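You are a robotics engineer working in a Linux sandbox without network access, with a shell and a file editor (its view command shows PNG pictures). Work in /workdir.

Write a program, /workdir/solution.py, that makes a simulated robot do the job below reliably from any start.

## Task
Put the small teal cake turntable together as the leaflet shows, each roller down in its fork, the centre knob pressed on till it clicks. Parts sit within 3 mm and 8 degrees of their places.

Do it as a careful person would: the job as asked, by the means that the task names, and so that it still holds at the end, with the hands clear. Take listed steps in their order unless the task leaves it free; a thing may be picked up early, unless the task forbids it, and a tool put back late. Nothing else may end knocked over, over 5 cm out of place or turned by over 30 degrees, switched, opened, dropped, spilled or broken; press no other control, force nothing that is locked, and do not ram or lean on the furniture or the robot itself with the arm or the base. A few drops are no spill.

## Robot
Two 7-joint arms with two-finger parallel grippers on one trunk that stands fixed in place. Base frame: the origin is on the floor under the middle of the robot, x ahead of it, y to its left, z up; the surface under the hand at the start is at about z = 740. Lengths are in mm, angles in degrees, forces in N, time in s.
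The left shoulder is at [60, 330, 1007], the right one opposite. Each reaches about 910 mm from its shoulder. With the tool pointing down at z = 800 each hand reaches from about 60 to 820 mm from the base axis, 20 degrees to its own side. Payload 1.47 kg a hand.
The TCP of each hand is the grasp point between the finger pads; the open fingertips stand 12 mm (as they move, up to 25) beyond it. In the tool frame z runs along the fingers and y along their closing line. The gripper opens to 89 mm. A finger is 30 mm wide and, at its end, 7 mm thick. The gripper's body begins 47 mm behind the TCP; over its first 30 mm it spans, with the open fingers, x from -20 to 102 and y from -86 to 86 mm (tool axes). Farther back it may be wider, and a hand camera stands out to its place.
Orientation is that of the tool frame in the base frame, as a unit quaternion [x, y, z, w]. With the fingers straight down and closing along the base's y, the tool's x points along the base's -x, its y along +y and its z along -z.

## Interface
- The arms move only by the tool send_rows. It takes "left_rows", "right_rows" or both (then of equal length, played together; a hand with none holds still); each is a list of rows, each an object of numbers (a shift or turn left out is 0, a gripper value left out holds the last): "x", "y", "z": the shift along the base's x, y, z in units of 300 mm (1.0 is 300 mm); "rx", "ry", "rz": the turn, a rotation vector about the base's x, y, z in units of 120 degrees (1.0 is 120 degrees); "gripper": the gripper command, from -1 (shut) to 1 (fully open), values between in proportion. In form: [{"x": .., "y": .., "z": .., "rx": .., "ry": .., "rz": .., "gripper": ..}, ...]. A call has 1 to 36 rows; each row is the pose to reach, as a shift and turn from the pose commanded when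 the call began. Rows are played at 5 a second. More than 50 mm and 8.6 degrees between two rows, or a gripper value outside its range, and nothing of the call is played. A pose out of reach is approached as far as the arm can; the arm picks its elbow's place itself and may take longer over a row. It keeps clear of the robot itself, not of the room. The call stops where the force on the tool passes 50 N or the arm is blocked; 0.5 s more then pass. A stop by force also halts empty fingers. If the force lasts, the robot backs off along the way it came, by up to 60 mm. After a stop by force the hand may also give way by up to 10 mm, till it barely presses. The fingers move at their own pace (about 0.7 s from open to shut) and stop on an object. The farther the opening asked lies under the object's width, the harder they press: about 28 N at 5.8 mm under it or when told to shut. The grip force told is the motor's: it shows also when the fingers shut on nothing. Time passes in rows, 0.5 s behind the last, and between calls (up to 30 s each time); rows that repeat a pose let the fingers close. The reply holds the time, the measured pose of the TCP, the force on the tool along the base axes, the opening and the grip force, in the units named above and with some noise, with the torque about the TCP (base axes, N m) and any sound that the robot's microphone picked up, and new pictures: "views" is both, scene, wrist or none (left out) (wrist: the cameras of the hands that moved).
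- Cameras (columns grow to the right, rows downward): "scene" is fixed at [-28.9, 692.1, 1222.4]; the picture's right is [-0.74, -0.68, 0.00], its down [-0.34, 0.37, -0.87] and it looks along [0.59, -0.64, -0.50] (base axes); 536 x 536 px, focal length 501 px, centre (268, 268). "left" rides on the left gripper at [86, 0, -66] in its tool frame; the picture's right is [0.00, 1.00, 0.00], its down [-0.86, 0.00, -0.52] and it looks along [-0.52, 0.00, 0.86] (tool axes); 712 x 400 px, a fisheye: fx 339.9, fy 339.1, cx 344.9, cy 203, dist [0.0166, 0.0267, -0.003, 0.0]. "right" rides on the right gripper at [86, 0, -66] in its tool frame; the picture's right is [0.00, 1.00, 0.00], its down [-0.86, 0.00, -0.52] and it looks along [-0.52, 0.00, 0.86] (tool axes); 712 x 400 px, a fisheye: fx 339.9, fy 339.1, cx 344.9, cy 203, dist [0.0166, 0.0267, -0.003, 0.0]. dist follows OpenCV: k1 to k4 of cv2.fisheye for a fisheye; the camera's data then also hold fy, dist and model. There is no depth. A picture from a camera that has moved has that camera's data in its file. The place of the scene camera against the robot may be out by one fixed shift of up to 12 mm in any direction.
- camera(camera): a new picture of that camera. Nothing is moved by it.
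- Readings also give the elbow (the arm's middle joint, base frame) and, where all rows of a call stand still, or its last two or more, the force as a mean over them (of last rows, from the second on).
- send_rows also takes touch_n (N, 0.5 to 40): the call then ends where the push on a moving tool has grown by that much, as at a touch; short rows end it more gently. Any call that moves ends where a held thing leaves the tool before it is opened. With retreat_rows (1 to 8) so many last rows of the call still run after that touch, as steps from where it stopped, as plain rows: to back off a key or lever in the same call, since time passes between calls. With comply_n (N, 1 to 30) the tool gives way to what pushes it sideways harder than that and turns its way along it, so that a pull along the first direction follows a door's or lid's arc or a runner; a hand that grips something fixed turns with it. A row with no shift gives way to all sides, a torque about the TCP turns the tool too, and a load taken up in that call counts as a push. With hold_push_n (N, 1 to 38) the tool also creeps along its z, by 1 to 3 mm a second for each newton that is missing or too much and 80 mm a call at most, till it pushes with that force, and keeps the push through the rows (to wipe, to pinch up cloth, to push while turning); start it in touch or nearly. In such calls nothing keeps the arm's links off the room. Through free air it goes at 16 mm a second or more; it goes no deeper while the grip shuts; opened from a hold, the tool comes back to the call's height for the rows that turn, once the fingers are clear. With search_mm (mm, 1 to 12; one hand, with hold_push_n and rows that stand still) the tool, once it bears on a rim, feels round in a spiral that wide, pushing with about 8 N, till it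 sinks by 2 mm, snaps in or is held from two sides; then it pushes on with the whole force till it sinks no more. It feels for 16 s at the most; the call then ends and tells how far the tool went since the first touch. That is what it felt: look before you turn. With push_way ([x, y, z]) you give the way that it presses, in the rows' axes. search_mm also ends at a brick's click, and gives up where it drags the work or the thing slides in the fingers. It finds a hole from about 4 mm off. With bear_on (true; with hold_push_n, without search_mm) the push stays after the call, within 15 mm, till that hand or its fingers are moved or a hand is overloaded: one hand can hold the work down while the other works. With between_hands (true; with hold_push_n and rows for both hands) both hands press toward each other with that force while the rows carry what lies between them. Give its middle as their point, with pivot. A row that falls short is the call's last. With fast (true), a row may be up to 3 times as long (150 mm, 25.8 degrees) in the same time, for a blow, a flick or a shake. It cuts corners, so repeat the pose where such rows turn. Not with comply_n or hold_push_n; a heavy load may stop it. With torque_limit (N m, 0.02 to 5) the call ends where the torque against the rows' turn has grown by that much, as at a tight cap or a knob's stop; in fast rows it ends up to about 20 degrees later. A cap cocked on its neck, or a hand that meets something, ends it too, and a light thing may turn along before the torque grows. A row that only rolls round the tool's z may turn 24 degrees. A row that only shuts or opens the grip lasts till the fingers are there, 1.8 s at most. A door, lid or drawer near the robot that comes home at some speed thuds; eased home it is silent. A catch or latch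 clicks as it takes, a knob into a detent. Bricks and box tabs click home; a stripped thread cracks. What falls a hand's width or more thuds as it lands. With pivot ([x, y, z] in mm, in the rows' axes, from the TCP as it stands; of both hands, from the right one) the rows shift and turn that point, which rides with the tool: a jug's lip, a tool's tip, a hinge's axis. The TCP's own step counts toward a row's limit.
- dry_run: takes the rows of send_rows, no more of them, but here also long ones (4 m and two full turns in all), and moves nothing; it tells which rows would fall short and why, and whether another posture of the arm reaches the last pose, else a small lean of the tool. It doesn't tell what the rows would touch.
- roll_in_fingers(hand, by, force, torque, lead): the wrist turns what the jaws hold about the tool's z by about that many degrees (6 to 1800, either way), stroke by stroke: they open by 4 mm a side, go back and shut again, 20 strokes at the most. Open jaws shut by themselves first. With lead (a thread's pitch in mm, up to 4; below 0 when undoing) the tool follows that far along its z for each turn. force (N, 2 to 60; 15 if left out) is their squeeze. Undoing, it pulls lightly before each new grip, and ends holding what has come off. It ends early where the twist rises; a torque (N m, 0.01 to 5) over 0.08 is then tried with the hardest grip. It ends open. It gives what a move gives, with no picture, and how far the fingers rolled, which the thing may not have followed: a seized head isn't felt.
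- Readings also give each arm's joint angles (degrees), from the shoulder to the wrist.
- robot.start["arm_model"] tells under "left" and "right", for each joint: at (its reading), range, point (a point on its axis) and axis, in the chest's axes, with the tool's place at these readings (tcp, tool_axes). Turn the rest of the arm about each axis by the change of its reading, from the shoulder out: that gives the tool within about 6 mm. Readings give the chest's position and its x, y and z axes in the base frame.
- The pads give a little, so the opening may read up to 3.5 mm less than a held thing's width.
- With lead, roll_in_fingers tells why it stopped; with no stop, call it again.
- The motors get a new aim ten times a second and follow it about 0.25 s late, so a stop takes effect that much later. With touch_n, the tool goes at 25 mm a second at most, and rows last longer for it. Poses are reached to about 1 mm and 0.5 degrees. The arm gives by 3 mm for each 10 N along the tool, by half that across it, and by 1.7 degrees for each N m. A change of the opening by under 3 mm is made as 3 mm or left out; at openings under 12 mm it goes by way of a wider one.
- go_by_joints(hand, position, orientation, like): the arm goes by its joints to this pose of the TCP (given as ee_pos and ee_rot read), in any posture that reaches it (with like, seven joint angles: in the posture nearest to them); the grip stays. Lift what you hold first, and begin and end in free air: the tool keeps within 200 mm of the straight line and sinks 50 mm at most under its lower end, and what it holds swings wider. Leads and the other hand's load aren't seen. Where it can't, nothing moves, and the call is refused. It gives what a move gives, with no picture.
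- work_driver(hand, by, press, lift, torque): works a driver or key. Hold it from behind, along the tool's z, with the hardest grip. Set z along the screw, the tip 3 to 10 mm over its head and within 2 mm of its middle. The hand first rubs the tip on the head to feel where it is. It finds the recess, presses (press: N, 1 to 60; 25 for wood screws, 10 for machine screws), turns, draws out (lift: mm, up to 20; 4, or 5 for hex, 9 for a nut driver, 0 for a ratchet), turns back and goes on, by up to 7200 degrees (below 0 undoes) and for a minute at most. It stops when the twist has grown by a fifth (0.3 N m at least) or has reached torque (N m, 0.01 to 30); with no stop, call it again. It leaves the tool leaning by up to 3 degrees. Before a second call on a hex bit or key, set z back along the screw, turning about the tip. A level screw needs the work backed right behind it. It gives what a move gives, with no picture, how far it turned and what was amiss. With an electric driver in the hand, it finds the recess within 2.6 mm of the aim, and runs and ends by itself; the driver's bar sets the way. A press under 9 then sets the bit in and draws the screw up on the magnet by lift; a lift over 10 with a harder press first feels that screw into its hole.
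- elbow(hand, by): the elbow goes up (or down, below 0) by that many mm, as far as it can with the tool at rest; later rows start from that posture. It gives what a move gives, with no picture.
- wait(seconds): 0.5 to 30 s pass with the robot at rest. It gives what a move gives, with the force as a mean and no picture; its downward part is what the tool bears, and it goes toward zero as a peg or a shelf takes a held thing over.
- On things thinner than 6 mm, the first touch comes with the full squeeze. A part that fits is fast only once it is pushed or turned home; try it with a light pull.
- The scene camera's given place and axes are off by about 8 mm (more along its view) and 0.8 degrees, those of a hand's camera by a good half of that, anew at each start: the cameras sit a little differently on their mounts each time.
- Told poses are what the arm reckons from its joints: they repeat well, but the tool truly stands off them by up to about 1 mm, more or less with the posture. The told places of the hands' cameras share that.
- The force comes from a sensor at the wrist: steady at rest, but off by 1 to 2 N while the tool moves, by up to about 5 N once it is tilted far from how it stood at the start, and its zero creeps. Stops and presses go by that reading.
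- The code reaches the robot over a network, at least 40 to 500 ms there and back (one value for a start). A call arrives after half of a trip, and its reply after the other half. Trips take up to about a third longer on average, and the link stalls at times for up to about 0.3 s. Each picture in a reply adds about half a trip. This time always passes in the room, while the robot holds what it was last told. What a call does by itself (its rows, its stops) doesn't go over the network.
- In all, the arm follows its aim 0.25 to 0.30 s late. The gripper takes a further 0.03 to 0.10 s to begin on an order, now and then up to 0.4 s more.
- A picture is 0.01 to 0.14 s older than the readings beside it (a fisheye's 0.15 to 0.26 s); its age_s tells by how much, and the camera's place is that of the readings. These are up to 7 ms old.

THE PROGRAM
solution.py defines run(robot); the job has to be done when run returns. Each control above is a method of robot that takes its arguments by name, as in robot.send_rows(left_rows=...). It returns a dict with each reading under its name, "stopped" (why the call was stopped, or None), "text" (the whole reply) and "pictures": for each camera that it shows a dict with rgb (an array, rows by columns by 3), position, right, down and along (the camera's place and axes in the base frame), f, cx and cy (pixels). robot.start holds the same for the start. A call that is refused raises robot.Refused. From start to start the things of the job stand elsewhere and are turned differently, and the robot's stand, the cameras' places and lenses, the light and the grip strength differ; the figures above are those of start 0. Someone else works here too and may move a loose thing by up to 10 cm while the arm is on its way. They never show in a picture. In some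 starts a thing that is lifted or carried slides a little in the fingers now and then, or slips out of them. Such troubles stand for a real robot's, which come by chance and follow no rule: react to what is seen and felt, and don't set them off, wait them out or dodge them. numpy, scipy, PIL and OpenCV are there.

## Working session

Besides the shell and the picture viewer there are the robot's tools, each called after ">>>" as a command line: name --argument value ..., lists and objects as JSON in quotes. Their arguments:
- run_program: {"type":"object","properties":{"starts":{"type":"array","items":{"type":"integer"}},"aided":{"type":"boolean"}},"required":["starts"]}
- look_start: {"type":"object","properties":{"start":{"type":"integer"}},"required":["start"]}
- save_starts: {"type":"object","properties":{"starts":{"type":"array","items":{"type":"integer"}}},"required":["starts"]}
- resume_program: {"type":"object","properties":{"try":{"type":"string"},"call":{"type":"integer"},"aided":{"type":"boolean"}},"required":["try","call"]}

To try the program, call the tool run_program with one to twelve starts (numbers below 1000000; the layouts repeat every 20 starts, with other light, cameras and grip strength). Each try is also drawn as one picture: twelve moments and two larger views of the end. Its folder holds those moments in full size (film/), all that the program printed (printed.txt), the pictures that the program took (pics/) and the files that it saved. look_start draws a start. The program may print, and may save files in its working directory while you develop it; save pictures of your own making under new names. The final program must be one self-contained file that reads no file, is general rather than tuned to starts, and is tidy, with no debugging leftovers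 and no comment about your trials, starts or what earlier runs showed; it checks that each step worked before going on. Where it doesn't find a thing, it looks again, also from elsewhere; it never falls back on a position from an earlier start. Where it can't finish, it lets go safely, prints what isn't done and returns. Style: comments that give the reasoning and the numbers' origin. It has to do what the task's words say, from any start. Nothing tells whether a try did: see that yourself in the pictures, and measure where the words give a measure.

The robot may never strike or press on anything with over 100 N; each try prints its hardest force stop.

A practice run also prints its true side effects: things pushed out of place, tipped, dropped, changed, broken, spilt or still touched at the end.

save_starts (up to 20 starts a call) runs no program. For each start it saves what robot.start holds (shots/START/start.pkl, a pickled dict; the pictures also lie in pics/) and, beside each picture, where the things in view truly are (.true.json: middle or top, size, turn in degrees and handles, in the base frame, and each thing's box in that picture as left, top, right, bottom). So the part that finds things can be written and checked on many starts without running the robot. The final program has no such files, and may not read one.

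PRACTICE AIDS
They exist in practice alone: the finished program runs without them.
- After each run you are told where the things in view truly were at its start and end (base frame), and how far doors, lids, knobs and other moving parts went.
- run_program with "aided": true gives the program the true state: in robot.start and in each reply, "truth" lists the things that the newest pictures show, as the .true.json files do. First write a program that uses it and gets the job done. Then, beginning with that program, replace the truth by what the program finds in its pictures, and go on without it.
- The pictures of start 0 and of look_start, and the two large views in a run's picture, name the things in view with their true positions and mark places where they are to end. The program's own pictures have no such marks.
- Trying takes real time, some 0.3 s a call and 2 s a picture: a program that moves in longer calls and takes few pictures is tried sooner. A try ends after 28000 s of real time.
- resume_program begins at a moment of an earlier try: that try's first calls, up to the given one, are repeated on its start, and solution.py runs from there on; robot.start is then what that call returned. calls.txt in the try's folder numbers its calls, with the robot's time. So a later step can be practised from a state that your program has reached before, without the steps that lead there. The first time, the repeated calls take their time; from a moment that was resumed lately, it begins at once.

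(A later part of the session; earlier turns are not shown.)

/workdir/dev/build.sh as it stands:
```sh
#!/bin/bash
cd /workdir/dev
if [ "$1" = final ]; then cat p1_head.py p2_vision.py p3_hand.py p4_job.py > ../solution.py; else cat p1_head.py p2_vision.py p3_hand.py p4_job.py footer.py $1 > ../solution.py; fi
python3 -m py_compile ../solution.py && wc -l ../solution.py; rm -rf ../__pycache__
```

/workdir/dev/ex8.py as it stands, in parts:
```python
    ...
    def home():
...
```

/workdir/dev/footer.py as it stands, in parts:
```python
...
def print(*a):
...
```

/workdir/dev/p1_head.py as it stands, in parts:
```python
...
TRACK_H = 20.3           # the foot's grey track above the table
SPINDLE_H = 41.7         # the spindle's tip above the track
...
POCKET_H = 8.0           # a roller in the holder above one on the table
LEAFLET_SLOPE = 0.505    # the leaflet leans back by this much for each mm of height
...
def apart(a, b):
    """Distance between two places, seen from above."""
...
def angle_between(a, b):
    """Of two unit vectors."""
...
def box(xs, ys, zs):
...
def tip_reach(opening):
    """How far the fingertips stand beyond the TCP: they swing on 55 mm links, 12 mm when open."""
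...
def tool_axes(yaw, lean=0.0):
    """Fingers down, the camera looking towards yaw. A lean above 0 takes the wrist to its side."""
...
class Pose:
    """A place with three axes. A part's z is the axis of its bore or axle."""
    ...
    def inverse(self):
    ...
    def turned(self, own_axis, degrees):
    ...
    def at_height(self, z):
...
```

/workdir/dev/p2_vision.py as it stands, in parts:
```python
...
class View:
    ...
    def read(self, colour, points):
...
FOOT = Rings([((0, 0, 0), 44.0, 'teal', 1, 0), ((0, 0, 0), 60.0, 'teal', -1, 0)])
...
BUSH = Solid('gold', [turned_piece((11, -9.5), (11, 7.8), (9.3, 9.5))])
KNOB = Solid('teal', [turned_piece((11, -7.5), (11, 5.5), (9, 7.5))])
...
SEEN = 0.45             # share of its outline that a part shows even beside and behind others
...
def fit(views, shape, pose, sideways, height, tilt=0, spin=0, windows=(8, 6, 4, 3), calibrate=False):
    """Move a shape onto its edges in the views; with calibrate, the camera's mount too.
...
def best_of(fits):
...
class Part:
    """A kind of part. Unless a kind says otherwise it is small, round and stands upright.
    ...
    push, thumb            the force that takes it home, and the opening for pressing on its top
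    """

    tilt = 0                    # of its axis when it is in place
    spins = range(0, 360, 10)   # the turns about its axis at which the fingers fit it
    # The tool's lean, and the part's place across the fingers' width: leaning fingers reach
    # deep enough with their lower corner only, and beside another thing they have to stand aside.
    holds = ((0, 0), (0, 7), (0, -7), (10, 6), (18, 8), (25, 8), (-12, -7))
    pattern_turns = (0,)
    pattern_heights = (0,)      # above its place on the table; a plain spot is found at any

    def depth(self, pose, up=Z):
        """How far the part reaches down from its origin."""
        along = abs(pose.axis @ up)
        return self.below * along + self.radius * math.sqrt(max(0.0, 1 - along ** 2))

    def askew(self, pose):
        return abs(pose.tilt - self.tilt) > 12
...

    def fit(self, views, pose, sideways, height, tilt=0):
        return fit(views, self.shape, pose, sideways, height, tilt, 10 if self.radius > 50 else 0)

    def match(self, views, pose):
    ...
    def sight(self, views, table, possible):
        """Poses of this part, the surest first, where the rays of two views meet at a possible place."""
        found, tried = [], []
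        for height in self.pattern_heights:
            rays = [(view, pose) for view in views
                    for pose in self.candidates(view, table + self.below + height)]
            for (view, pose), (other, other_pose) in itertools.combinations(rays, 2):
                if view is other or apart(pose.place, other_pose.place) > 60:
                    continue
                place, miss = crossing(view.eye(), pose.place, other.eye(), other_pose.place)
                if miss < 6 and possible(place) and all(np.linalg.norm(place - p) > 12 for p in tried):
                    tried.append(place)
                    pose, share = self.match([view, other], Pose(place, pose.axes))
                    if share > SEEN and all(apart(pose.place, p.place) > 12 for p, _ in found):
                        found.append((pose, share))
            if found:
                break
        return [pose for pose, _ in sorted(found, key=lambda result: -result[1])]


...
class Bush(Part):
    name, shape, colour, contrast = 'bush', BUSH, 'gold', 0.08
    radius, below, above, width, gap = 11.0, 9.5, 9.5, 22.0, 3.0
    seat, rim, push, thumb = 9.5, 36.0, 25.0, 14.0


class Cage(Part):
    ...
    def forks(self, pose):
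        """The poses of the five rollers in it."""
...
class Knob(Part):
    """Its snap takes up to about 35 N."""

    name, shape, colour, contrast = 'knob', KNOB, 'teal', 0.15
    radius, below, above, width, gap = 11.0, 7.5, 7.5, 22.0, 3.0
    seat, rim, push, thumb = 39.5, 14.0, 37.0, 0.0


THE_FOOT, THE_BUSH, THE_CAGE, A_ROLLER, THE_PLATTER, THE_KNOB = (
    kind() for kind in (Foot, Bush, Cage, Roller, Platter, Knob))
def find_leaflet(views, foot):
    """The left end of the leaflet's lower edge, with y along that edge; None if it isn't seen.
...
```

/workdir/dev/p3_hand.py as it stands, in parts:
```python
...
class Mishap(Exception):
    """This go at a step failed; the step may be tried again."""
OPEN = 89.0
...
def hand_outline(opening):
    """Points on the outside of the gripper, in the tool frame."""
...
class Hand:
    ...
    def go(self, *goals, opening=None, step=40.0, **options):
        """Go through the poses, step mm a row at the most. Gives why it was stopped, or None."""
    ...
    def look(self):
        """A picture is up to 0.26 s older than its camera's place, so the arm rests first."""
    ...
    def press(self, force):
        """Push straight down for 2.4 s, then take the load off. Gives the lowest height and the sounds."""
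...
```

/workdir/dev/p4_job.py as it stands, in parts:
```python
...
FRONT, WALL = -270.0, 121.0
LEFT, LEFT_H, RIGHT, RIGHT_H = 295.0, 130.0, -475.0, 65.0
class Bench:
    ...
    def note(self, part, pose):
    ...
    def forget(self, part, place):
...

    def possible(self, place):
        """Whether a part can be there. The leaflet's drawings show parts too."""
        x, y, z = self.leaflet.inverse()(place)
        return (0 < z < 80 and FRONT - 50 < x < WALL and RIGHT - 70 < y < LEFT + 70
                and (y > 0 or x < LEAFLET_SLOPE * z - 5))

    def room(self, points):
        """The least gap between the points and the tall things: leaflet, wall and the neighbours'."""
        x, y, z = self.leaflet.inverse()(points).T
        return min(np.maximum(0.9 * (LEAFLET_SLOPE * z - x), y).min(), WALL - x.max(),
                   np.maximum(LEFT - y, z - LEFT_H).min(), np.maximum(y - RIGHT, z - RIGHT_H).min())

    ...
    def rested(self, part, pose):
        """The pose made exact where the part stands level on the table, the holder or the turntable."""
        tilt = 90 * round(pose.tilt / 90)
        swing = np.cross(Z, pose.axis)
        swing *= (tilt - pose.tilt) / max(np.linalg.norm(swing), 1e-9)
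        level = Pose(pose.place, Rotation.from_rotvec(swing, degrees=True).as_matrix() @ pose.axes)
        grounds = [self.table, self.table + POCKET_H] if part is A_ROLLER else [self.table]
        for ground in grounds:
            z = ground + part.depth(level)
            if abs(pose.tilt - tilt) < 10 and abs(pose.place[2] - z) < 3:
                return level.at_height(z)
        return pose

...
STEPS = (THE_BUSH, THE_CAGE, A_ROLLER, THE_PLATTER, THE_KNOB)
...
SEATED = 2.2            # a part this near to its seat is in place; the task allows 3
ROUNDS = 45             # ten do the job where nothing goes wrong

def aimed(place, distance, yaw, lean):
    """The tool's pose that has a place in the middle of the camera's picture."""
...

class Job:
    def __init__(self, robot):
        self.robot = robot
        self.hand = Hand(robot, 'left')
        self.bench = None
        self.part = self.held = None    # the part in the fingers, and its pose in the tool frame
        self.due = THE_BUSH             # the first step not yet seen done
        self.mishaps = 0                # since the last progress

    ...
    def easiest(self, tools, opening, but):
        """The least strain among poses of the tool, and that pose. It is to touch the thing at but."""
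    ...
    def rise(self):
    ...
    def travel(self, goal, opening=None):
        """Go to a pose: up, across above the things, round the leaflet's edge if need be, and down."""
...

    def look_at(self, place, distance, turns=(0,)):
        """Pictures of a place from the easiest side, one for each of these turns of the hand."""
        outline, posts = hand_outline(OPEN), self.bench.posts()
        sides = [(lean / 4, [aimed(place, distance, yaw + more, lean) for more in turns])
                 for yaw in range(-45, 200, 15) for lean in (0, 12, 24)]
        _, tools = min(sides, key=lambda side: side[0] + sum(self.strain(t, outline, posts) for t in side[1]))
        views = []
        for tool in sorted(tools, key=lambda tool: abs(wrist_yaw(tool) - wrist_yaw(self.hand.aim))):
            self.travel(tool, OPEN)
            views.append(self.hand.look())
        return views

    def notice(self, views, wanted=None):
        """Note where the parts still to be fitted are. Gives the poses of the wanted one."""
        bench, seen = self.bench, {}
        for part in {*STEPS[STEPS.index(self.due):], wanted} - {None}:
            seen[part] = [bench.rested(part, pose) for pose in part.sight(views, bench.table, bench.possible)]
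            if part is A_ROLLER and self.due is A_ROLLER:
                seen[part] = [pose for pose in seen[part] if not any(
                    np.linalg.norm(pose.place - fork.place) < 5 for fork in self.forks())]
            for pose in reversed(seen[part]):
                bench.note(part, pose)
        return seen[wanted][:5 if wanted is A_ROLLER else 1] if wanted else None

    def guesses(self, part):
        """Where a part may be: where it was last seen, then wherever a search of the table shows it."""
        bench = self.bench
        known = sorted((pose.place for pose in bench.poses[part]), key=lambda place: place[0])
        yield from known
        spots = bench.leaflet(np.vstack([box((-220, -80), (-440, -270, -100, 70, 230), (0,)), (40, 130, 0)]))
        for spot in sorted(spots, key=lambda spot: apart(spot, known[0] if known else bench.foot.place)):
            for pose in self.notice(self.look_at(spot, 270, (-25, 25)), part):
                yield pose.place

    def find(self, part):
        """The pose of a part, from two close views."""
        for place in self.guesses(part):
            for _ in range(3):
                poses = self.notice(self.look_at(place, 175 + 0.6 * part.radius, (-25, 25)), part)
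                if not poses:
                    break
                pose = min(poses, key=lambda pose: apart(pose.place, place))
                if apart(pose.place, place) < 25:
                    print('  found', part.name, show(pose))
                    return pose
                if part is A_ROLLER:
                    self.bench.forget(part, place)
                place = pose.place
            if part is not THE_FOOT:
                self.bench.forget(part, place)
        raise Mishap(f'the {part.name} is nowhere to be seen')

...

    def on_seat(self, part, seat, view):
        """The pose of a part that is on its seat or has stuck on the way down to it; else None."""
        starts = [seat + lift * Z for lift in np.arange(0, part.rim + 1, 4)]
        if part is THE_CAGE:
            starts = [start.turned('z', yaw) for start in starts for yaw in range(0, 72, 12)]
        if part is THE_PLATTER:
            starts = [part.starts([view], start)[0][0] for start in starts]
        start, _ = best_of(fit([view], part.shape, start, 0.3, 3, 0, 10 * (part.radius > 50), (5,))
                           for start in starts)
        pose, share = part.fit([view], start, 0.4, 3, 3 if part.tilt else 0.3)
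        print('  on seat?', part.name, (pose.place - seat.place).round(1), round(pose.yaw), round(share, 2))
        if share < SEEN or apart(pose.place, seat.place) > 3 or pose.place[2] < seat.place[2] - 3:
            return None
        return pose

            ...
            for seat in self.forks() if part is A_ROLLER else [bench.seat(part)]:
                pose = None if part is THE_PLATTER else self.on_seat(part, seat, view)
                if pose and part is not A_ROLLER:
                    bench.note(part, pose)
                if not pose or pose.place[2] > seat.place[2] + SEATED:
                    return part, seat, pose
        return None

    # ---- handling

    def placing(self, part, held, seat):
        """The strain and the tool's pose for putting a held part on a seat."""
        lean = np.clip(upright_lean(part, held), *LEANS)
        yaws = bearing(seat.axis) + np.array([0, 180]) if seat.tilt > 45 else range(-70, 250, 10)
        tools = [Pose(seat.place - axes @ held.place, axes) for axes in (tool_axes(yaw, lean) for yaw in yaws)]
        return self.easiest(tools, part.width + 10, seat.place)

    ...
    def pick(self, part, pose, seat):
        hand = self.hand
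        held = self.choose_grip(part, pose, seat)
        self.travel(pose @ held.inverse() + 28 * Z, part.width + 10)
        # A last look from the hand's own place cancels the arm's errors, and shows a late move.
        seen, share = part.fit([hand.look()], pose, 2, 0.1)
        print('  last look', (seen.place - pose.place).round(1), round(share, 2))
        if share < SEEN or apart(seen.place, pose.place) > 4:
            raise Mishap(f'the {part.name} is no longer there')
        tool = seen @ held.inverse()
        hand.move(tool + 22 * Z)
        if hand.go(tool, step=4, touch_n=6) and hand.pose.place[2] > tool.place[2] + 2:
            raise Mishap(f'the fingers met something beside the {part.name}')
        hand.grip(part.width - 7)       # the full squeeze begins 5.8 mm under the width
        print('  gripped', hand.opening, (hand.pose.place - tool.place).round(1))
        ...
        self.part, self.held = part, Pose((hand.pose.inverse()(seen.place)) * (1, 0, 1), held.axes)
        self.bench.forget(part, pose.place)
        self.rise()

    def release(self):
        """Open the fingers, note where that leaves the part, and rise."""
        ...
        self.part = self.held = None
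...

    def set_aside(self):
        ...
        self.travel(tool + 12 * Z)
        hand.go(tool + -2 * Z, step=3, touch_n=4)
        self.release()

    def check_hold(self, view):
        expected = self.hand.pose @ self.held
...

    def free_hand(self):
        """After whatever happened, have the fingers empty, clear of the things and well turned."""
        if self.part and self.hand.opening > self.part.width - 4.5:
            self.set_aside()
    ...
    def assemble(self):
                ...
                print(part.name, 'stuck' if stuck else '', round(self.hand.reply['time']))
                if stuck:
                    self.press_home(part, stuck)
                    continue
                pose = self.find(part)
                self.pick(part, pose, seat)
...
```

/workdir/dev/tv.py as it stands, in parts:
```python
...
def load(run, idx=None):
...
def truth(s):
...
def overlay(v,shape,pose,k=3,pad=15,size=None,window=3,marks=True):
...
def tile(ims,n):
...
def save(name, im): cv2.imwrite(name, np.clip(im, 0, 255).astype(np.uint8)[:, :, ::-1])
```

View /workdir/dev/a.png

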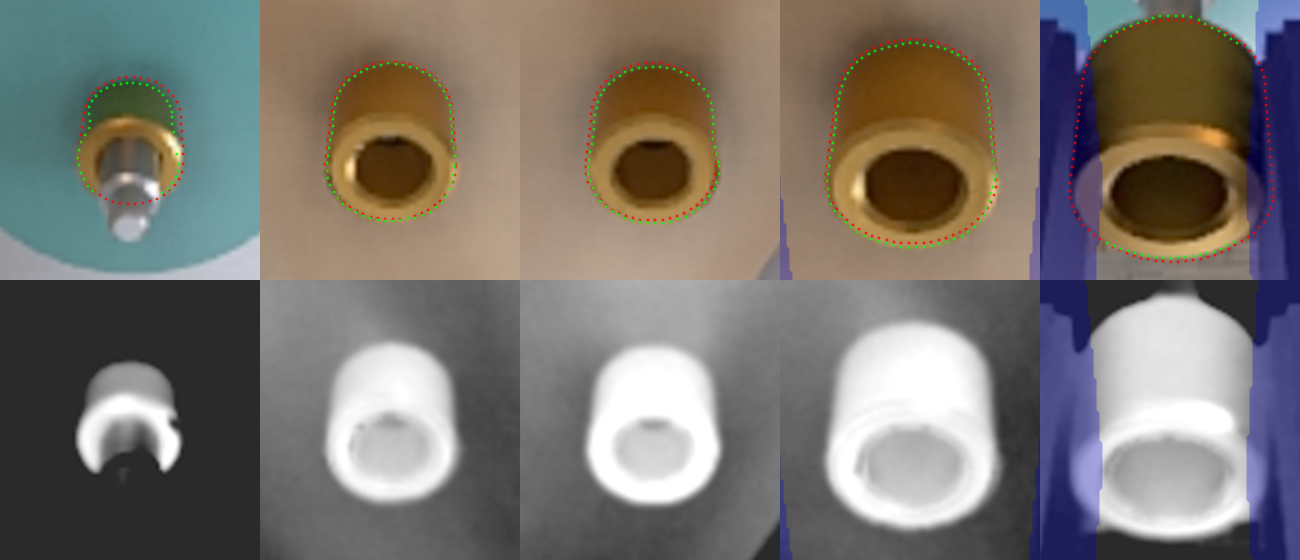

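```bash
cd /workdir/dev; cat > t11.py <<'EOF'
from tv import *
import sys
names={'bronze bush':THE_BUSH,'centre knob':THE_KNOB}
ims=[]
for s in range(20):
    views=load(f"{'018' if s<10 else '019'}_start{s}"); T=truth(s); h=views[0].hand
    foot=THE_FOOT.sight(views[:5],740,lambda p:abs(p[2]-760)<25)[0].at_height(760.3)
    foot,share=fit(views,FOOT,foot,10,1,windows=(16,10,5,3),calibrate=True)
    l1=find_leaflet(views,foot)
    def possible(p):
        x,y,z=l1.inverse()(p)
        return 0<z<80 and -320<x<121 and -545<y<365 and (y>0 or x<LEAFLET_SLOPE*z-5)
    for n,part in names.items():
        log=[]; m=Part.match
        def match(self,vs,pose):
            r=m(self,vs,pose); log.append((vs,*r)); return r
        Part.match=match
        F=part.sight(views[:5],foot.place[2]-TRACK_H,possible); Part.match=m
        tr=np.array([t['centre'] for t in T if t['name']==n],float)[0]
        for vs,p,sh in log:
            if sh<.45: continue
            ok=np.linalg.norm(tr-p.place)<8
            inner=p(box((-4,0,4),(-4,0,4),(-3,0,3)))
            c=min(np.median(v.read(part.colour,inner)) for v in vs)
            print(s,part.name,'OK ' if ok else 'BAD',f'share {sh:.2f} col {c:.2f} z {p.place[2]:.0f} tilt {p.tilt:.0f}')
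            if not ok: ims.append(overlay(vs[0],part.shape,p,k=3,size=(150,150)))
save('a.png',tile(ims,9))
EOF
python3 t11.py > t11.txt; for k in "bush OK" "bush BAD" "knob OK" "knob BAD"; do echo $k; grep "$k" t11.txt | awk '{printf "%s/%s/%s/%s ",$5,$7,$9,$11}'; echo; done
```

```text
bush OK
1.00/0.14/750/0 1.00/0.13/750/0 1.00/0.28/752/0 1.00/0.25/752/0 1.00/0.08/750/0 1.00/0.11/752/0 0.93/0.28/751/0 0.97/0.27/752/0 1.00/0.18/751/0 1.00/0.08/752/0 0.97/0.20/751/0 1.00/0.16/752/0 1.00/0.16/751/0 1.00/0.14/750/0 1.00/0.13/752/0 0.91/0.09/749/0 1.00/0.17/750/0 0.70/0.32/748/92 1.00/0.14/751/0 1.00/0.13/752/0 1.00/0.14/752/0 
bush BAD
0.52/-0.04/752/68 0.50/0.07/747/88 0.48/0.07/747/82 0.52/-0.03/750/73 0.45/-0.05/745/0 0.48/0.08/748/100 0.47/-0.05/745/0 0.45/-0.03/743/0 0.47/0.10/761/90 0.48/-0.03/743/90 0.45/-0.04/749/90 0.54/-0.06/767/59 0.52/-0.07/748/0 0.45/-0.05/763/92 0.50/-0.04/748/0 0.46/-0.09/745/0 0.55/-0.04/753/72 0.66/-0.02/754/76 0.52/0.01/753/69 0.47/-0.00/741/79 0.52/-0.02/746/97 0.47/0.08/748/88 0.50/0.03/742/83 0.56/0.04/749/95 0.50/-0.07/777/55 0.45/0.02/751/89 
knob OK
0.97/0.26/748/0 0.91/0.25/748/0 1.00/0.30/749/0 0.97/0.28/749/0 1.00/0.28/747/0 0.85/0.27/748/0 0.85/0.26/748/0 1.00/0.28/747/0 1.00/0.30/749/0 1.00/0.30/748/0 1.00/0.29/749/0 1.00/0.31/749/0 0.85/0.30/749/0 1.00/0.27/747/0 1.00/0.29/748/0 0.93/0.31/748/0 1.00/0.33/748/0 1.00/0.34/746/0 1.00/0.29/749/0 0.97/0.29/750/0 1.00/0.26/749/0 
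knob BAD
0.52/0.26/750/76 0.60/0.25/813/82 0.74/0.22/813/63 0.50/0.25/754/75 0.62/0.23/813/91 0.71/0.25/814/64 0.57/0.30/812/58 0.48/0.29/753/78 0.65/0.26/814/61 0.48/0.27/744/83 0.52/0.26/756/105 0.50/0.25/816/94 0.48/0.28/751/75 0.48/0.26/750/76 0.60/0.25/814/95 0.46/0.30/753/78 0.52/-0.04/814/68 
```

View /workdir/dev/a.png

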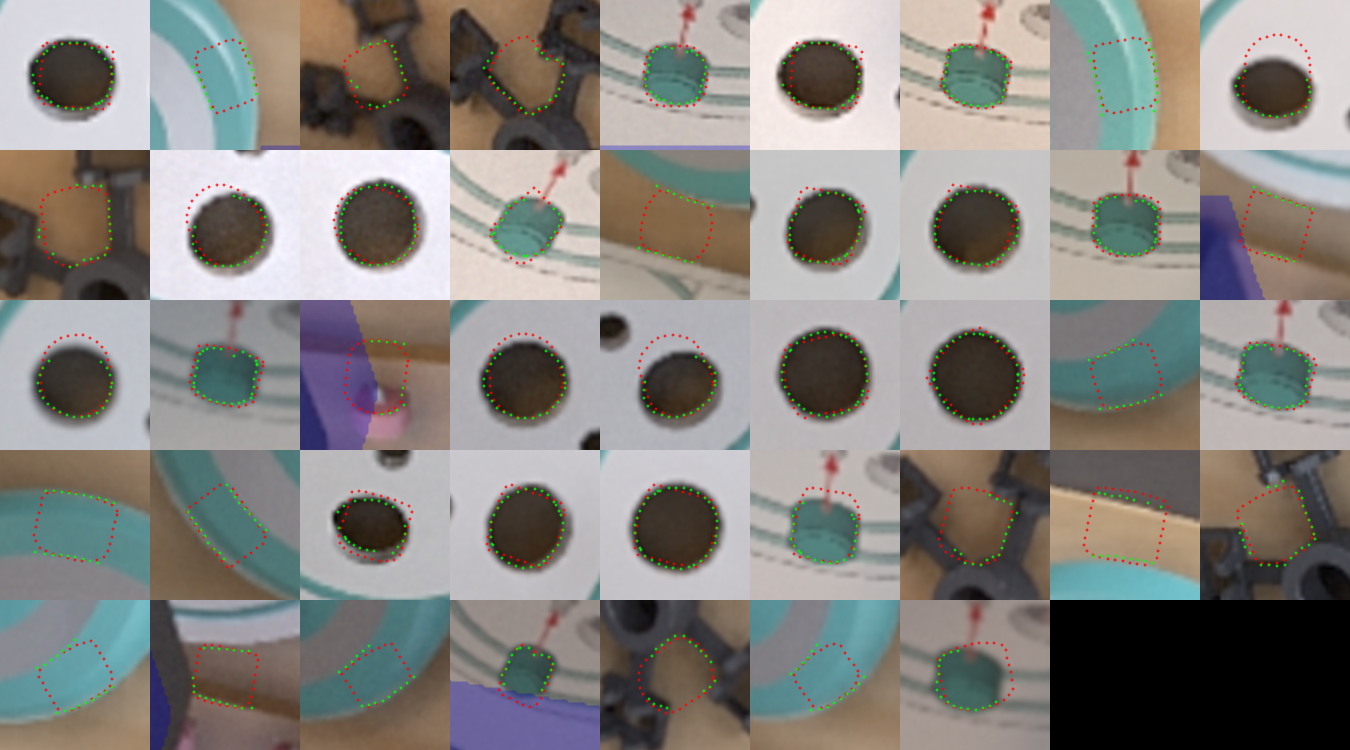

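```bash
cd /workdir/dev; python3 - <<'EOF'
def sub(s,a,b,n=1):
    assert s.count(a)>=1,a
    return s.replace(a,b) if n==0 else s.replace(a,b,n)
s=open('p2_vision.py').read()
s=sub(s,"""                    if share > SEEN and all(apart(pose.place, p.place) > 12 for p, _ in found):
""","""                    if (share > self.sure and possible(pose.place)
                            and all(apart(pose.place, p.place) > 12 for p, _ in found)):
""")
s=sub(s,"    pattern_turns = (0,)\n","    sure = SEEN                 # the share of its outline that tells it from other things\n    pattern_turns = (0,)\n")
s=sub(s,"name, shape, colour, contrast = 'bush', BUSH, 'gold', 0.08","name, shape, colour, contrast, sure = 'bush', BUSH, 'gold', 0.05, 0.6")
s=sub(s,"name, shape, colour, contrast = 'knob', KNOB, 'teal', 0.15","name, shape, colour, contrast, sure = 'knob', KNOB, 'teal', 0.15, 0.6")
open('p2_vision.py','w').write(s)

s=open('p4_job.py').read()
a=s.index('    def possible(self, place):'); b=s.index('    def room(self')
s=s[:a]+'''    def possible(self, part, place):
        """Whether a part can be there: not in the leaflet's drawings, nor inside foot or platter."""
        x, y, z = self.leaflet.inverse()(place)
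        inside = part.radius < 50 and any(apart(place, pose.place) < large.radius and place[2] < pose.place[2]
                                          for large in (THE_FOOT, THE_PLATTER) for pose in self.poses[large])
        return (0 < z < 85 and FRONT - 50 < x < (WALL if y > 0 else 0)
                and RIGHT - 70 < y < LEFT + 70 and not inside)

'''+s[b:]
s=sub(s,"""        grounds = [self.table, self.table + POCKET_H] if part is A_ROLLER else [self.table]
        for ground in grounds:
            z = ground + part.depth(level)
""","""        for ground in (0, POCKET_H) if part is A_ROLLER else (0,):
            z = self.table + ground + part.depth(level)
""")
s=sub(s,"level on the table, the holder or the turntable.","level on the table or in the holder.")
s=sub(s,"ROUNDS = 45 ","ROUNDS = 22 ")
s=sub(s,"""        self.mishaps = 0                # since""","""        self.felt_home = None           # the part that the fingers last felt to be home
        self.mishaps = 0                # since""")
a=s.index('    def notice(self'); b=s.index('    def find(self')
s=s[:a]+'''    def notice(self, views, wanted=None):
        """Note where the parts still to be fitted are. Gives the poses of the wanted one."""
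        bench, found = self.bench, []
        for part in sorted({*STEPS[STEPS.index(self.due):], wanted} - {None}, key=lambda part: -part.radius):
            poses = part.sight(views, bench.table, lambda place: bench.possible(part, place))
            if part is not A_ROLLER:
                poses = poses[:1]
            elif self.due is A_ROLLER:
                poses = [pose for pose in poses if not any(in_fork(pose, fork) for fork in self.forks())]
            for pose in poses:
                bench.note(part, bench.rested(part, pose))
                if part is wanted:
                    found.append(bench.poses[part][0])
        return found

    def guesses(self, part):
        """Where a part may be: where it was last seen, then wherever a search of the table shows it."""
        bench = self.bench
        known = sorted((pose.place for pose in bench.poses[part]), key=lambda p: apart(p, bench.foot.place))
        yield from known
        spots = bench.leaflet(np.vstack([box((-220, -80), (-440, -270, -100, 70, 230), (0,)), (40, 130, 0)]))
        for spot in sorted(spots, key=lambda spot: apart(spot, known[0] if known else bench.foot.place)):
            for pose in self.notice(self.look_at(spot, 270), part):
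                yield pose.place

'''+s[b:]
s=sub(s,"part.radius, (-25, 25)), part)","part.radius), part)")
a=s.index('    def look_at(self'); b=s.index('        _, tools = min(sides')
s=s[:a]+'''    def look_at(self, place, distance):
        """Two pictures of a place from the easiest side, 50 degrees apart so that they tell heights."""
        outline, posts = hand_outline(OPEN), self.bench.posts()
        sides = [(lean / 4, [aimed(place, distance, yaw + more, lean) for more in (-25, 25)])
                 for yaw in range(-45, 200, 15) for lean in (0, 12, 24)]
'''+s[b:]
s=sub(s,"class Job:",'''def in_fork(roller, fork):
    """A roller has 1 mm of play in its fork; one that rests on the posts stands at least 8 higher."""
    return np.linalg.norm(roller.place - fork.place) < 4.5 and abs(roller.axis @ fork.axis) > 0.98


class Job:''')
a=s.index('    def on_seat(self'); b=s.index('    # ---- handling')
s=s[:a]+'''    def on_spindle(self, part, views):
        """The pose of a part that is on its seat or has stuck on the way down to it; else None."""
        seat = self.bench.seat(part)
        starts = [seat + lift * Z for lift in np.arange(0, part.rim + 1, 4)]
        if part is THE_CAGE:
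            starts = [start.turned('z', yaw) for start in starts for yaw in range(0, 72, 12)]
        if part is THE_PLATTER:
            starts = [part.starts(views, start)[0][0] for start in starts]
        start, _ = best_of(part.fit(views[:1], start, 0.3, 3, windows=(5,)) for start in starts)
        pose, share = part.fit(views, start, 0.5, 3, 0.3)
        print('  on spindle?', part.name, (pose.place - seat.place).round(1), round(pose.yaw), round(share, 2))
        if share < 0.4 or apart(pose.place, seat.place) > 3 or pose.place[2] < seat.place[2] - 3:
            return None
        self.bench.note(part, pose)
        return pose

    def is_high(self, part, pose):
        return part is not self.felt_home and pose.place[2] > self.bench.seat(part).place[2] + SEATED

    def empty_forks(self, views):
        empty = []
        for fork in self.forks():
            roller, share = A_ROLLER.fit(views, fork, 1, 3, 3)
            print('  in fork?', (roller.place - fork.place).round(1), round(angle_between(roller.axis, fork.axis)), round(share, 2))
            if share > 0.35 and in_fork(roller, fork):
                self.bench.forget(A_ROLLER, fork.place)
            else:
                empty.append(fork)
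        return empty

    def follow(self, views):
        """Follow the turntable by the foot's track, or the platter that hides it. False if it is gone."""
        bench = self.bench
        part = THE_PLATTER if self.due is THE_KNOB else THE_FOOT
        before = bench.poses[part][0]
        pose, share = part.fit(views, before, 4, 0.1)
        print('  follow', part.name, (pose.place - before.place).round(1), round(share, 2))
        if share < 0.3:     # cage, rollers and fingers may hide more than half of the track
            return False
        bench.note(part, pose)
        bench.note(THE_FOOT, Pose(pose.place).at_height(bench.table + TRACK_H))
        return True

    def next_step(self):
        """Look at the turntable. Gives the first part that is not in place, its seat, and its pose
        if it has stuck on its way down there; None when all is done."""
        bench = self.bench
        views = self.look_at(bench.foot.place + 15 * Z, 220)
        if self.due is THE_PLATTER:
            pose = self.on_spindle(THE_PLATTER, views)
            if pose and self.is_high(THE_PLATTER, pose):
                return THE_PLATTER, None, pose
            if not pose and any(apart(p.place, bench.foot.place) < 170 for p in bench.poses[THE_PLATTER]):
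                return THE_PLATTER, None, None      # it has fallen on the turntable and has to go aside
            self.due = THE_KNOB if pose else A_ROLLER
        if not self.follow(views):
            top = self.find(THE_PLATTER if self.due is THE_KNOB else THE_FOOT)
            bench.note(THE_FOOT, Pose(top.place).at_height(bench.table + TRACK_H))
            raise Mishap('the turntable has been moved')
        # Cage and rollers are checked anew for as long as they can be seen.
        for part in STEPS[STEPS.index(THE_CAGE if self.due is A_ROLLER else self.due):]:
            self.due = part
            if part is A_ROLLER:
                for fork in self.empty_forks(views):
                    return part, fork, None
            else:
                pose = None if part is THE_PLATTER else self.on_spindle(part, views)
                if not pose or self.is_high(part, pose):
                    return part, None if pose else bench.seat(part), pose
        return None

'''+s[b:]
a=s.index('    def check_hold(self'); b=s.index('    def free_hand(self')
s=s[:a]+'''    def has_slid(self, view):
        """Whether the held part clearly shows elsewhere in the fingers than where it was gripped."""
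        gripped = self.hand.pose @ self.held
        _, share = self.part.fit([view], gripped, 0.5, 0.5, 1, windows=(3, 3))
        pose, better = self.part.fit([view], gripped, 2, 2, 8, windows=(14, 8, 4, 3))
        print('  hold', (self.hand.pose.inverse()(pose.place) - self.held.place).round(1), round(angle_between(pose.axis, gripped.axis), 1), round(share, 2), round(better, 2))
        return better > share + 0.3 and (np.linalg.norm(pose.place - gripped.place) > 1.5
                                         or angle_between(pose.axis, gripped.axis) > 4)

    def insert(self, seat):
        """Bring the held part above its seat, look, feel the way down and push it home."""
        part, hand, bench = self.part, self.hand, self.bench
        _, tool = self.placing(part, self.held, seat)
        hover = (SPINDLE_H + 10 + part.below - part.seat) * Z
        for _ in range(2):
            self.travel(tool + hover)
            view, before = hand.look(), bench.foot.place
            if self.has_slid(view):
                raise Mishap(f'the {part.name} has slid in the fingers')
            if part is not THE_PLATTER and not self.follow([view]):     # the platter hides the foot
                raise Mishap('the turntable is no longer there')
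            tool += bench.foot.place - before
            # A roller is let go 3 mm early, where the fingertips still clear the fork's cheeks.
            hand.go(tool + hover, tool + (3 if part is A_ROLLER else -1.5) * Z, step=2.5, touch_n=6)
            self.check_grip()
            lift = hand.pose.place[2] - tool.place[2]
            print('  lowered', (hand.pose.place - tool.place).round(1), hand.force)
            if lift < part.rim:
                break
        else:
            raise Mishap(f'the {part.name} does not go in')
        if part is THE_KNOB or (part is not A_ROLLER and lift > 1):
            lowest, text, _ = hand.press(part.push)
            print('  pressed', round(lowest - tool.place[2], 1), (hand.pose.place - tool.place).round(1), 'snap' in text)
        if part is THE_PLATTER and hand.pose.place[2] > tool.place[2] + 6:
            raise Mishap('the platter does not go down')        # let go there, it might slide off
        self.release()

    def press_home(self, part, pose):
        """Press with the fingertips on a part that has stuck on its way down, and feel if it is home."""
        hand, reach = self.hand, part.above + tip_reach(part.thumb)
        tools = [Pose(pose.place + reach * Z, tool_axes(yaw)) for yaw in range(-70, 250, 10)]
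        _, tool = self.easiest(tools, part.thumb, pose.place)
        self.travel(tool + 25 * Z, part.thumb)
        hand.go(tool + -4 * Z, step=2, touch_n=4)
        hand.press(part.push)
        lift = hand.pose.place[2] - reach - self.bench.seat(part).place[2]
        print('  thumb', round(lift, 1))
        self.rise()
        if lift > 1.5:
            raise Mishap(f'the {part.name} stays {lift:.0f} mm high')
        self.felt_home = part

'''+s[b:]
s=sub(s,"""    def release(self):""","""    def holds(self):
        \"\"\"Fingers that have lost a part go on closing.\"\"\"
        return self.hand.opening > self.part.width - 4.5

    def check_grip(self):
        if not self.holds():
            raise Mishap(f'the {self.part.name} has slipped out')

    def release(self):""")
s=sub(s,"if self.part and self.hand.opening > self.part.width - 4.5:","if self.part and self.holds():")
s=sub(s,"""        hand.go(tool + -2 * Z, step=3, touch_n=4)
        self.release()""","""        hand.go(tool + -2 * Z, step=3, touch_n=4)
        self.check_grip()
        self.release()""")
s=sub(s,"""                if stuck:
                    self.press_home(part, stuck)
                    continue
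""","""                if stuck and self.mishaps < 2:      # else it is taken off again
                    self.press_home(part, stuck)
                    continue
""")
s=sub(s,"        self.bench.forget(part, pose.place)\n        self.rise()","        self.bench.forget(part, pose.place)\n        self.felt_home = None if part is self.felt_home else self.felt_home\n        self.rise()")
open('p4_job.py','w').write(s)
s=open('p2_vision.py').read()
s=sub(s,"""    def fit(self, views, pose, sideways, height, tilt=0):
        return fit(views, self.shape, pose, sideways, height, tilt, 10 if self.radius > 50 else 0)
""","""    def fit(self, views, pose, sideways, height, tilt=0, **options):
        return fit(views, self.shape, pose, sideways, height, tilt, 10 * (self.radius > 50), **options)
""")
open('p2_vision.py','w').write(s)
EOF
./build.sh
```

```text
1299 ../solution.py
```

>>> run_program --starts '[1,2,3,4]'

```text
start 1: the program ran to its end; ended at 913 s after 546 calls; force stops 0; side effects: none; picture: runs/021_start1/film.png
truly, at the start (base frame, mm): turntable foot middle [590.0, 142.0, 771.0], turned -88.0 degrees; bronze bush middle [495.0, 8.0, 749.0], turned 121.0 degrees; roller cage middle [596.0, -162.0, 749.0], turned -84.0 degrees; turntable roller middle [703.0, 399.0, 759.0], turned -88.0 degrees; turntable roller middle [705.0, 345.0, 759.0], turned -88.0 degrees; turntable roller middle [707.0, 291.0, 759.0], turned -88.0 degrees; turntable roller middle [762.0, 374.0, 759.0], turned -88.0 degrees; turntable roller middle [764.0, 320.0, 759.0], turned -88.0 degrees; small platter middle [556.0, 357.0, 749.0], turned 174.0 degrees; centre knob middle [441.0, -78.0, 747.0], turned -137.0 degrees; turntable leaflet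 middle [769.0, 25.0, 883.0], turned -90.0 degrees; silicone seal middle [595.0, -329.0, 784.0], turned -90.0 degrees; cocoa tin middle [432.0, 580.0, 804.0], turned -90.0 degrees; nozzle holder middle [595.0, -365.0, 762.0], turned -90.0 degrees
truly, at the end (base frame, mm): turntable foot middle [590.0, 142.0, 771.0], turned -88.0 degrees; roller cage middle [592.0, 141.0, 770.0], turned -40.0 degrees; small platter middle [590.0, 142.0, 782.0], turned 141.0 degrees; centre knob middle [591.0, 142.0, 802.0], turned -106.0 degrees; cocoa tin middle [432.0, 580.0, 804.0], turned -90.0 degrees; nozzle ring middle [485.0, -410.0, 751.0], turned -90.0 degrees; finger grip middle [465.0, -530.0, 753.0], turned -90.0 degrees; choc spread jar middle [672.0, 630.0, 796.0], turned -90.0 degrees; roller holder middle [734.0, 345.0, 746.0], turned -88.0 degrees; star nozzle middle [595.0, -399.0, 774.0], turned -90.0 degrees; silicone seal middle [595.0, -329.0, 784.0], turned -90.0 degrees; nozzle holder middle [595.0, -365.0, 762.0], turned -90.0 degrees; syringe stand middle [590.0, -530.0, 772.0], turned -90.0 degrees
Trying again, as the bush is nowhere to be seen.
Trying again, as the bush is nowhere to be seen.
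cage stuck 533
Trying again, as the roller has slid in the fingers.
The turntable is together.

start 2: the program ran to its end; ended at 912 s after 522 calls; force stops 0; side effects: none; picture: runs/021_start2/film.png
truly, at the start (base frame, mm): turntable foot middle [521.0, 56.0, 771.0], turned -92.0 degrees; bronze bush middle [584.0, 182.0, 749.0], turned 178.0 degrees; roller cage middle [514.0, -189.0, 749.0], turned 21.0 degrees; turntable roller middle [656.0, 403.0, 759.0], turned -90.0 degrees; turntable roller middle [656.0, 349.0, 759.0], turned -90.0 degrees; turntable roller middle [656.0, 295.0, 759.0], turned -90.0 degrees; turntable roller middle [714.0, 376.0, 759.0], turned -90.0 degrees; turntable roller middle [714.0, 322.0, 759.0], turned -90.0 degrees; small platter middle [498.0, 362.0, 749.0], turned -162.0 degrees; centre knob middle [405.0, 64.0, 747.0], turned -53.0 degrees; turntable leaflet middle [699.0, -23.0, 883.0], turned -90.0 degrees; cocoa tin middle [382.0, 580.0, 804.0], turned -90.0 degrees; silicone seal middle [545.0, -329.0, 784.0], turned -90.0 degrees; choc spread jar middle [622.0, 630.0, 796.0], turned -90.0 degrees; roller holder middle [685.0, 350.0, 746.0], turned -90.0 degrees; birthday candle middle [446.0, 728.0, 788.0], turned -90.0 degrees
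truly, at the end (base frame, mm): turntable foot middle [521.0, 56.0, 771.0], turned -92.0 degrees; roller cage middle [523.0, 56.0, 769.0], turned 46.0 degrees; turntable roller middle [498.0, 101.0, 771.0], turned 28.0 degrees; small platter middle [521.0, 56.0, 782.0], turned 130.0 degrees; centre knob middle [521.0, 56.0, 800.0], turned -23.0 degrees; cocoa tin middle [382.0, 580.0, 804.0], turned -90.0 degrees; nozzle ring middle [435.0, -410.0, 751.0], turned -90.0 degrees; finger grip middle [415.0, -530.0, 753.0], turned -90.0 degrees; choc spread jar middle [622.0, 630.0, 796.0], turned -90.0 degrees; roller holder middle [685.0, 349.0, 746.0], turned -90.0 degrees; star nozzle middle [545.0, -399.0, 774.0], turned -90.0 degrees; silicone seal middle [545.0, -329.0, 784.0], turned -90.0 degrees; nozzle holder middle [545.0, -365.0, 762.0], turned -90.0 degrees; syringe stand middle [540.0, -530.0, 772.0], turned -90.0 degrees
Trying again, as the bush is nowhere to be seen.
Trying again, as the bush is nowhere to be seen.
Trying again, as the roller has slid in the fingers.
The turntable is together.

start 3: the program ran to its end; ended at 1535 s after 912 calls; force stops 0; side effects: none; picture: runs/021_start3/film.png
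truly, at the start (base frame, mm): turntable foot middle [470.0, 165.0, 771.0], turned -86.0 degrees; bronze bush middle [338.0, 193.0, 749.0], turned 83.0 degrees; roller cage middle [445.0, -39.0, 749.0], turned 164.0 degrees; turntable roller middle [603.0, 469.0, 759.0], turned -87.0 degrees; turntable roller middle [606.0, 415.0, 759.0], turned -87.0 degrees; turntable roller middle [610.0, 361.0, 759.0], turned -87.0 degrees; turntable roller middle [663.0, 445.0, 759.0], turned -87.0 degrees; turntable roller middle [666.0, 391.0, 759.0], turned -87.0 degrees; small platter middle [465.0, 468.0, 749.0], turned -86.0 degrees; centre knob middle [362.0, 337.0, 747.0], turned -147.0 degrees; turntable leaflet middle [668.0, 112.0, 883.0], turned -90.0 degrees; cocoa tin middle [332.0, 680.0, 804.0], turned -90.0 degrees; silicone seal middle [495.0, -229.0, 784.0], turned -90.0 degrees; nozzle holder middle [495.0, -265.0, 762.0], turned -90.0 degrees; choc spread jar middle [572.0, 730.0, 796.0], turned -90.0 degrees; star nozzle middle [495.0, -299.0, 774.0], turned -90.0 degrees
truly, at the end (base frame, mm): turntable foot middle [462.0, 261.0, 771.0], turned -86.0 degrees; bronze bush middle [461.0, 260.0, 770.0], turned 104.0 degrees; roller cage middle [461.0, 260.0, 769.0], turned -166.0 degrees; turntable roller middle [604.0, 468.0, 759.0], turned -87.0 degrees; turntable roller middle [435.0, 303.0, 771.0], turned -148.0 degrees; turntable roller middle [496.0, 299.0, 771.0], turned -41.0 degrees; turntable roller middle [663.0, 444.0, 759.0], turned -87.0 degrees; turntable roller middle [391.0, 111.0, 754.0], turned -98.0 degrees; small platter middle [465.0, 468.0, 749.0], turned -86.0 degrees; centre knob middle [362.0, 337.0, 747.0], turned -147.0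 degrees; roller holder middle [635.0, 416.0, 746.0], turned -87.0 degrees; finger grip middle [365.0, -430.0, 753.0], turned -90.0 degrees; cocoa tin middle [332.0, 680.0, 804.0], turned -90.0 degrees; nozzle ring middle [385.0, -310.0, 751.0], turned -90.0 degrees; syringe stand middle [490.0, -430.0, 772.0], turned -90.0 degrees; star nozzle middle [504.0, -336.0, 774.0], turned -87.0 degrees
Trying again, as the bush is nowhere to be seen.
Trying again, as the bush is nowhere to be seen.
Trying again, as the bush is nowhere to be seen.
Trying again, as the bush is nowhere to be seen.
Trying again, as the bush is nowhere to be seen.
Trying again, as the arm fell short.
Trying again, as the roller does not go in.
Trying again, as the fingers met something beside the roller.
Trying again, as the fingers met something beside the roller.
Trying again, as the fingers met something beside the roller.
Trying again, as the fingers met something beside the roller.
Trying again, as the fingers met something beside the roller.
Trying again, as the fingers met something beside the roller.
Trying again, as the fingers met something beside the roller.
Trying again, as the fingers met something beside the roller.
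Trying again, as the fingers met something beside the roller.
Trying again, as the fingers met something beside the roller.
Trying again, as the fingers met something beside the roller.
Not fitted: roller, platter, knob (it has been tried often enough).

start 4: the program ran to its end; ended at 517 s after 322 calls; force stops 0; side effects: none; picture: runs/021_start4/film.png
truly, at the start (base frame, mm): turntable foot middle [491.0, 112.0, 771.0], turned -86.0 degrees; bronze bush middle [608.0, 5.0, 749.0], turned 25.0 degrees; roller cage middle [481.0, -134.0, 749.0], turned -26.0 degrees; turntable roller middle [664.0, 395.0, 759.0], turned -95.0 degrees; turntable roller middle [660.0, 342.0, 759.0], turned -95.0 degrees; turntable roller middle [656.0, 288.0, 759.0], turned -95.0 degrees; turntable roller middle [720.0, 364.0, 759.0], turned -95.0 degrees; turntable roller middle [716.0, 310.0, 759.0], turned -95.0 degrees; small platter middle [512.0, 344.0, 749.0], turned -92.0 degrees; centre knob middle [374.0, 13.0, 747.0], turned -161.0 degrees; cocoa tin middle [382.0, 580.0, 804.0], turned -90.0 degrees; turntable leaflet middle [719.0, 25.0, 883.0], turned -90.0 degrees; choc spread jar middle [622.0, 630.0, 796.0], turned -90.0 degrees; roller holder middle [689.0, 340.0, 746.0], turned -95.0 degrees; silicone seal middle [545.0, -329.0, 784.0], turned -90.0 degrees; birthday candle middle [446.0, 728.0, 788.0], turned -90.0 degrees
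truly, at the end (base frame, mm): turntable foot middle [491.0, 112.0, 771.0], turned -86.0 degrees; roller cage middle [492.0, 111.0, 769.0], turned -12.0 degrees; turntable roller middle [456.0, 151.0, 771.0], turned 42.0 degrees; small platter middle [491.0, 112.0, 782.0], turned 140.0 degrees; centre knob middle [491.0, 112.0, 800.0], turned -138.0 degrees; cocoa tin middle [382.0, 580.0, 804.0], turned -90.0 degrees; nozzle ring middle [435.0, -410.0, 751.0], turned -90.0 degrees; finger grip middle [415.0, -530.0, 753.0], turned -90.0 degrees; choc spread jar middle [622.0, 630.0, 796.0], turned -90.0 degrees; roller holder middle [688.0, 339.0, 746.0], turned -95.0 degrees; star nozzle middle [545.0, -399.0, 774.0], turned -90.0 degrees; silicone seal middle [545.0, -329.0, 784.0], turned -90.0 degrees; nozzle holder middle [545.0, -365.0, 762.0], turned -90.0 degrees; birthday candle middle [446.0, 728.0, 788.0], turned -90.0 degrees; syringe stand middle [540.0, -530.0, 772.0], turned -90.0 degrees; cake pillar middle [498.0, 742.0, 798.0], turned -90.0 degrees
Trying again, as the cage is no longer there.
Trying again, as the roller has slid in the fingers.
The turntable is together.
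```

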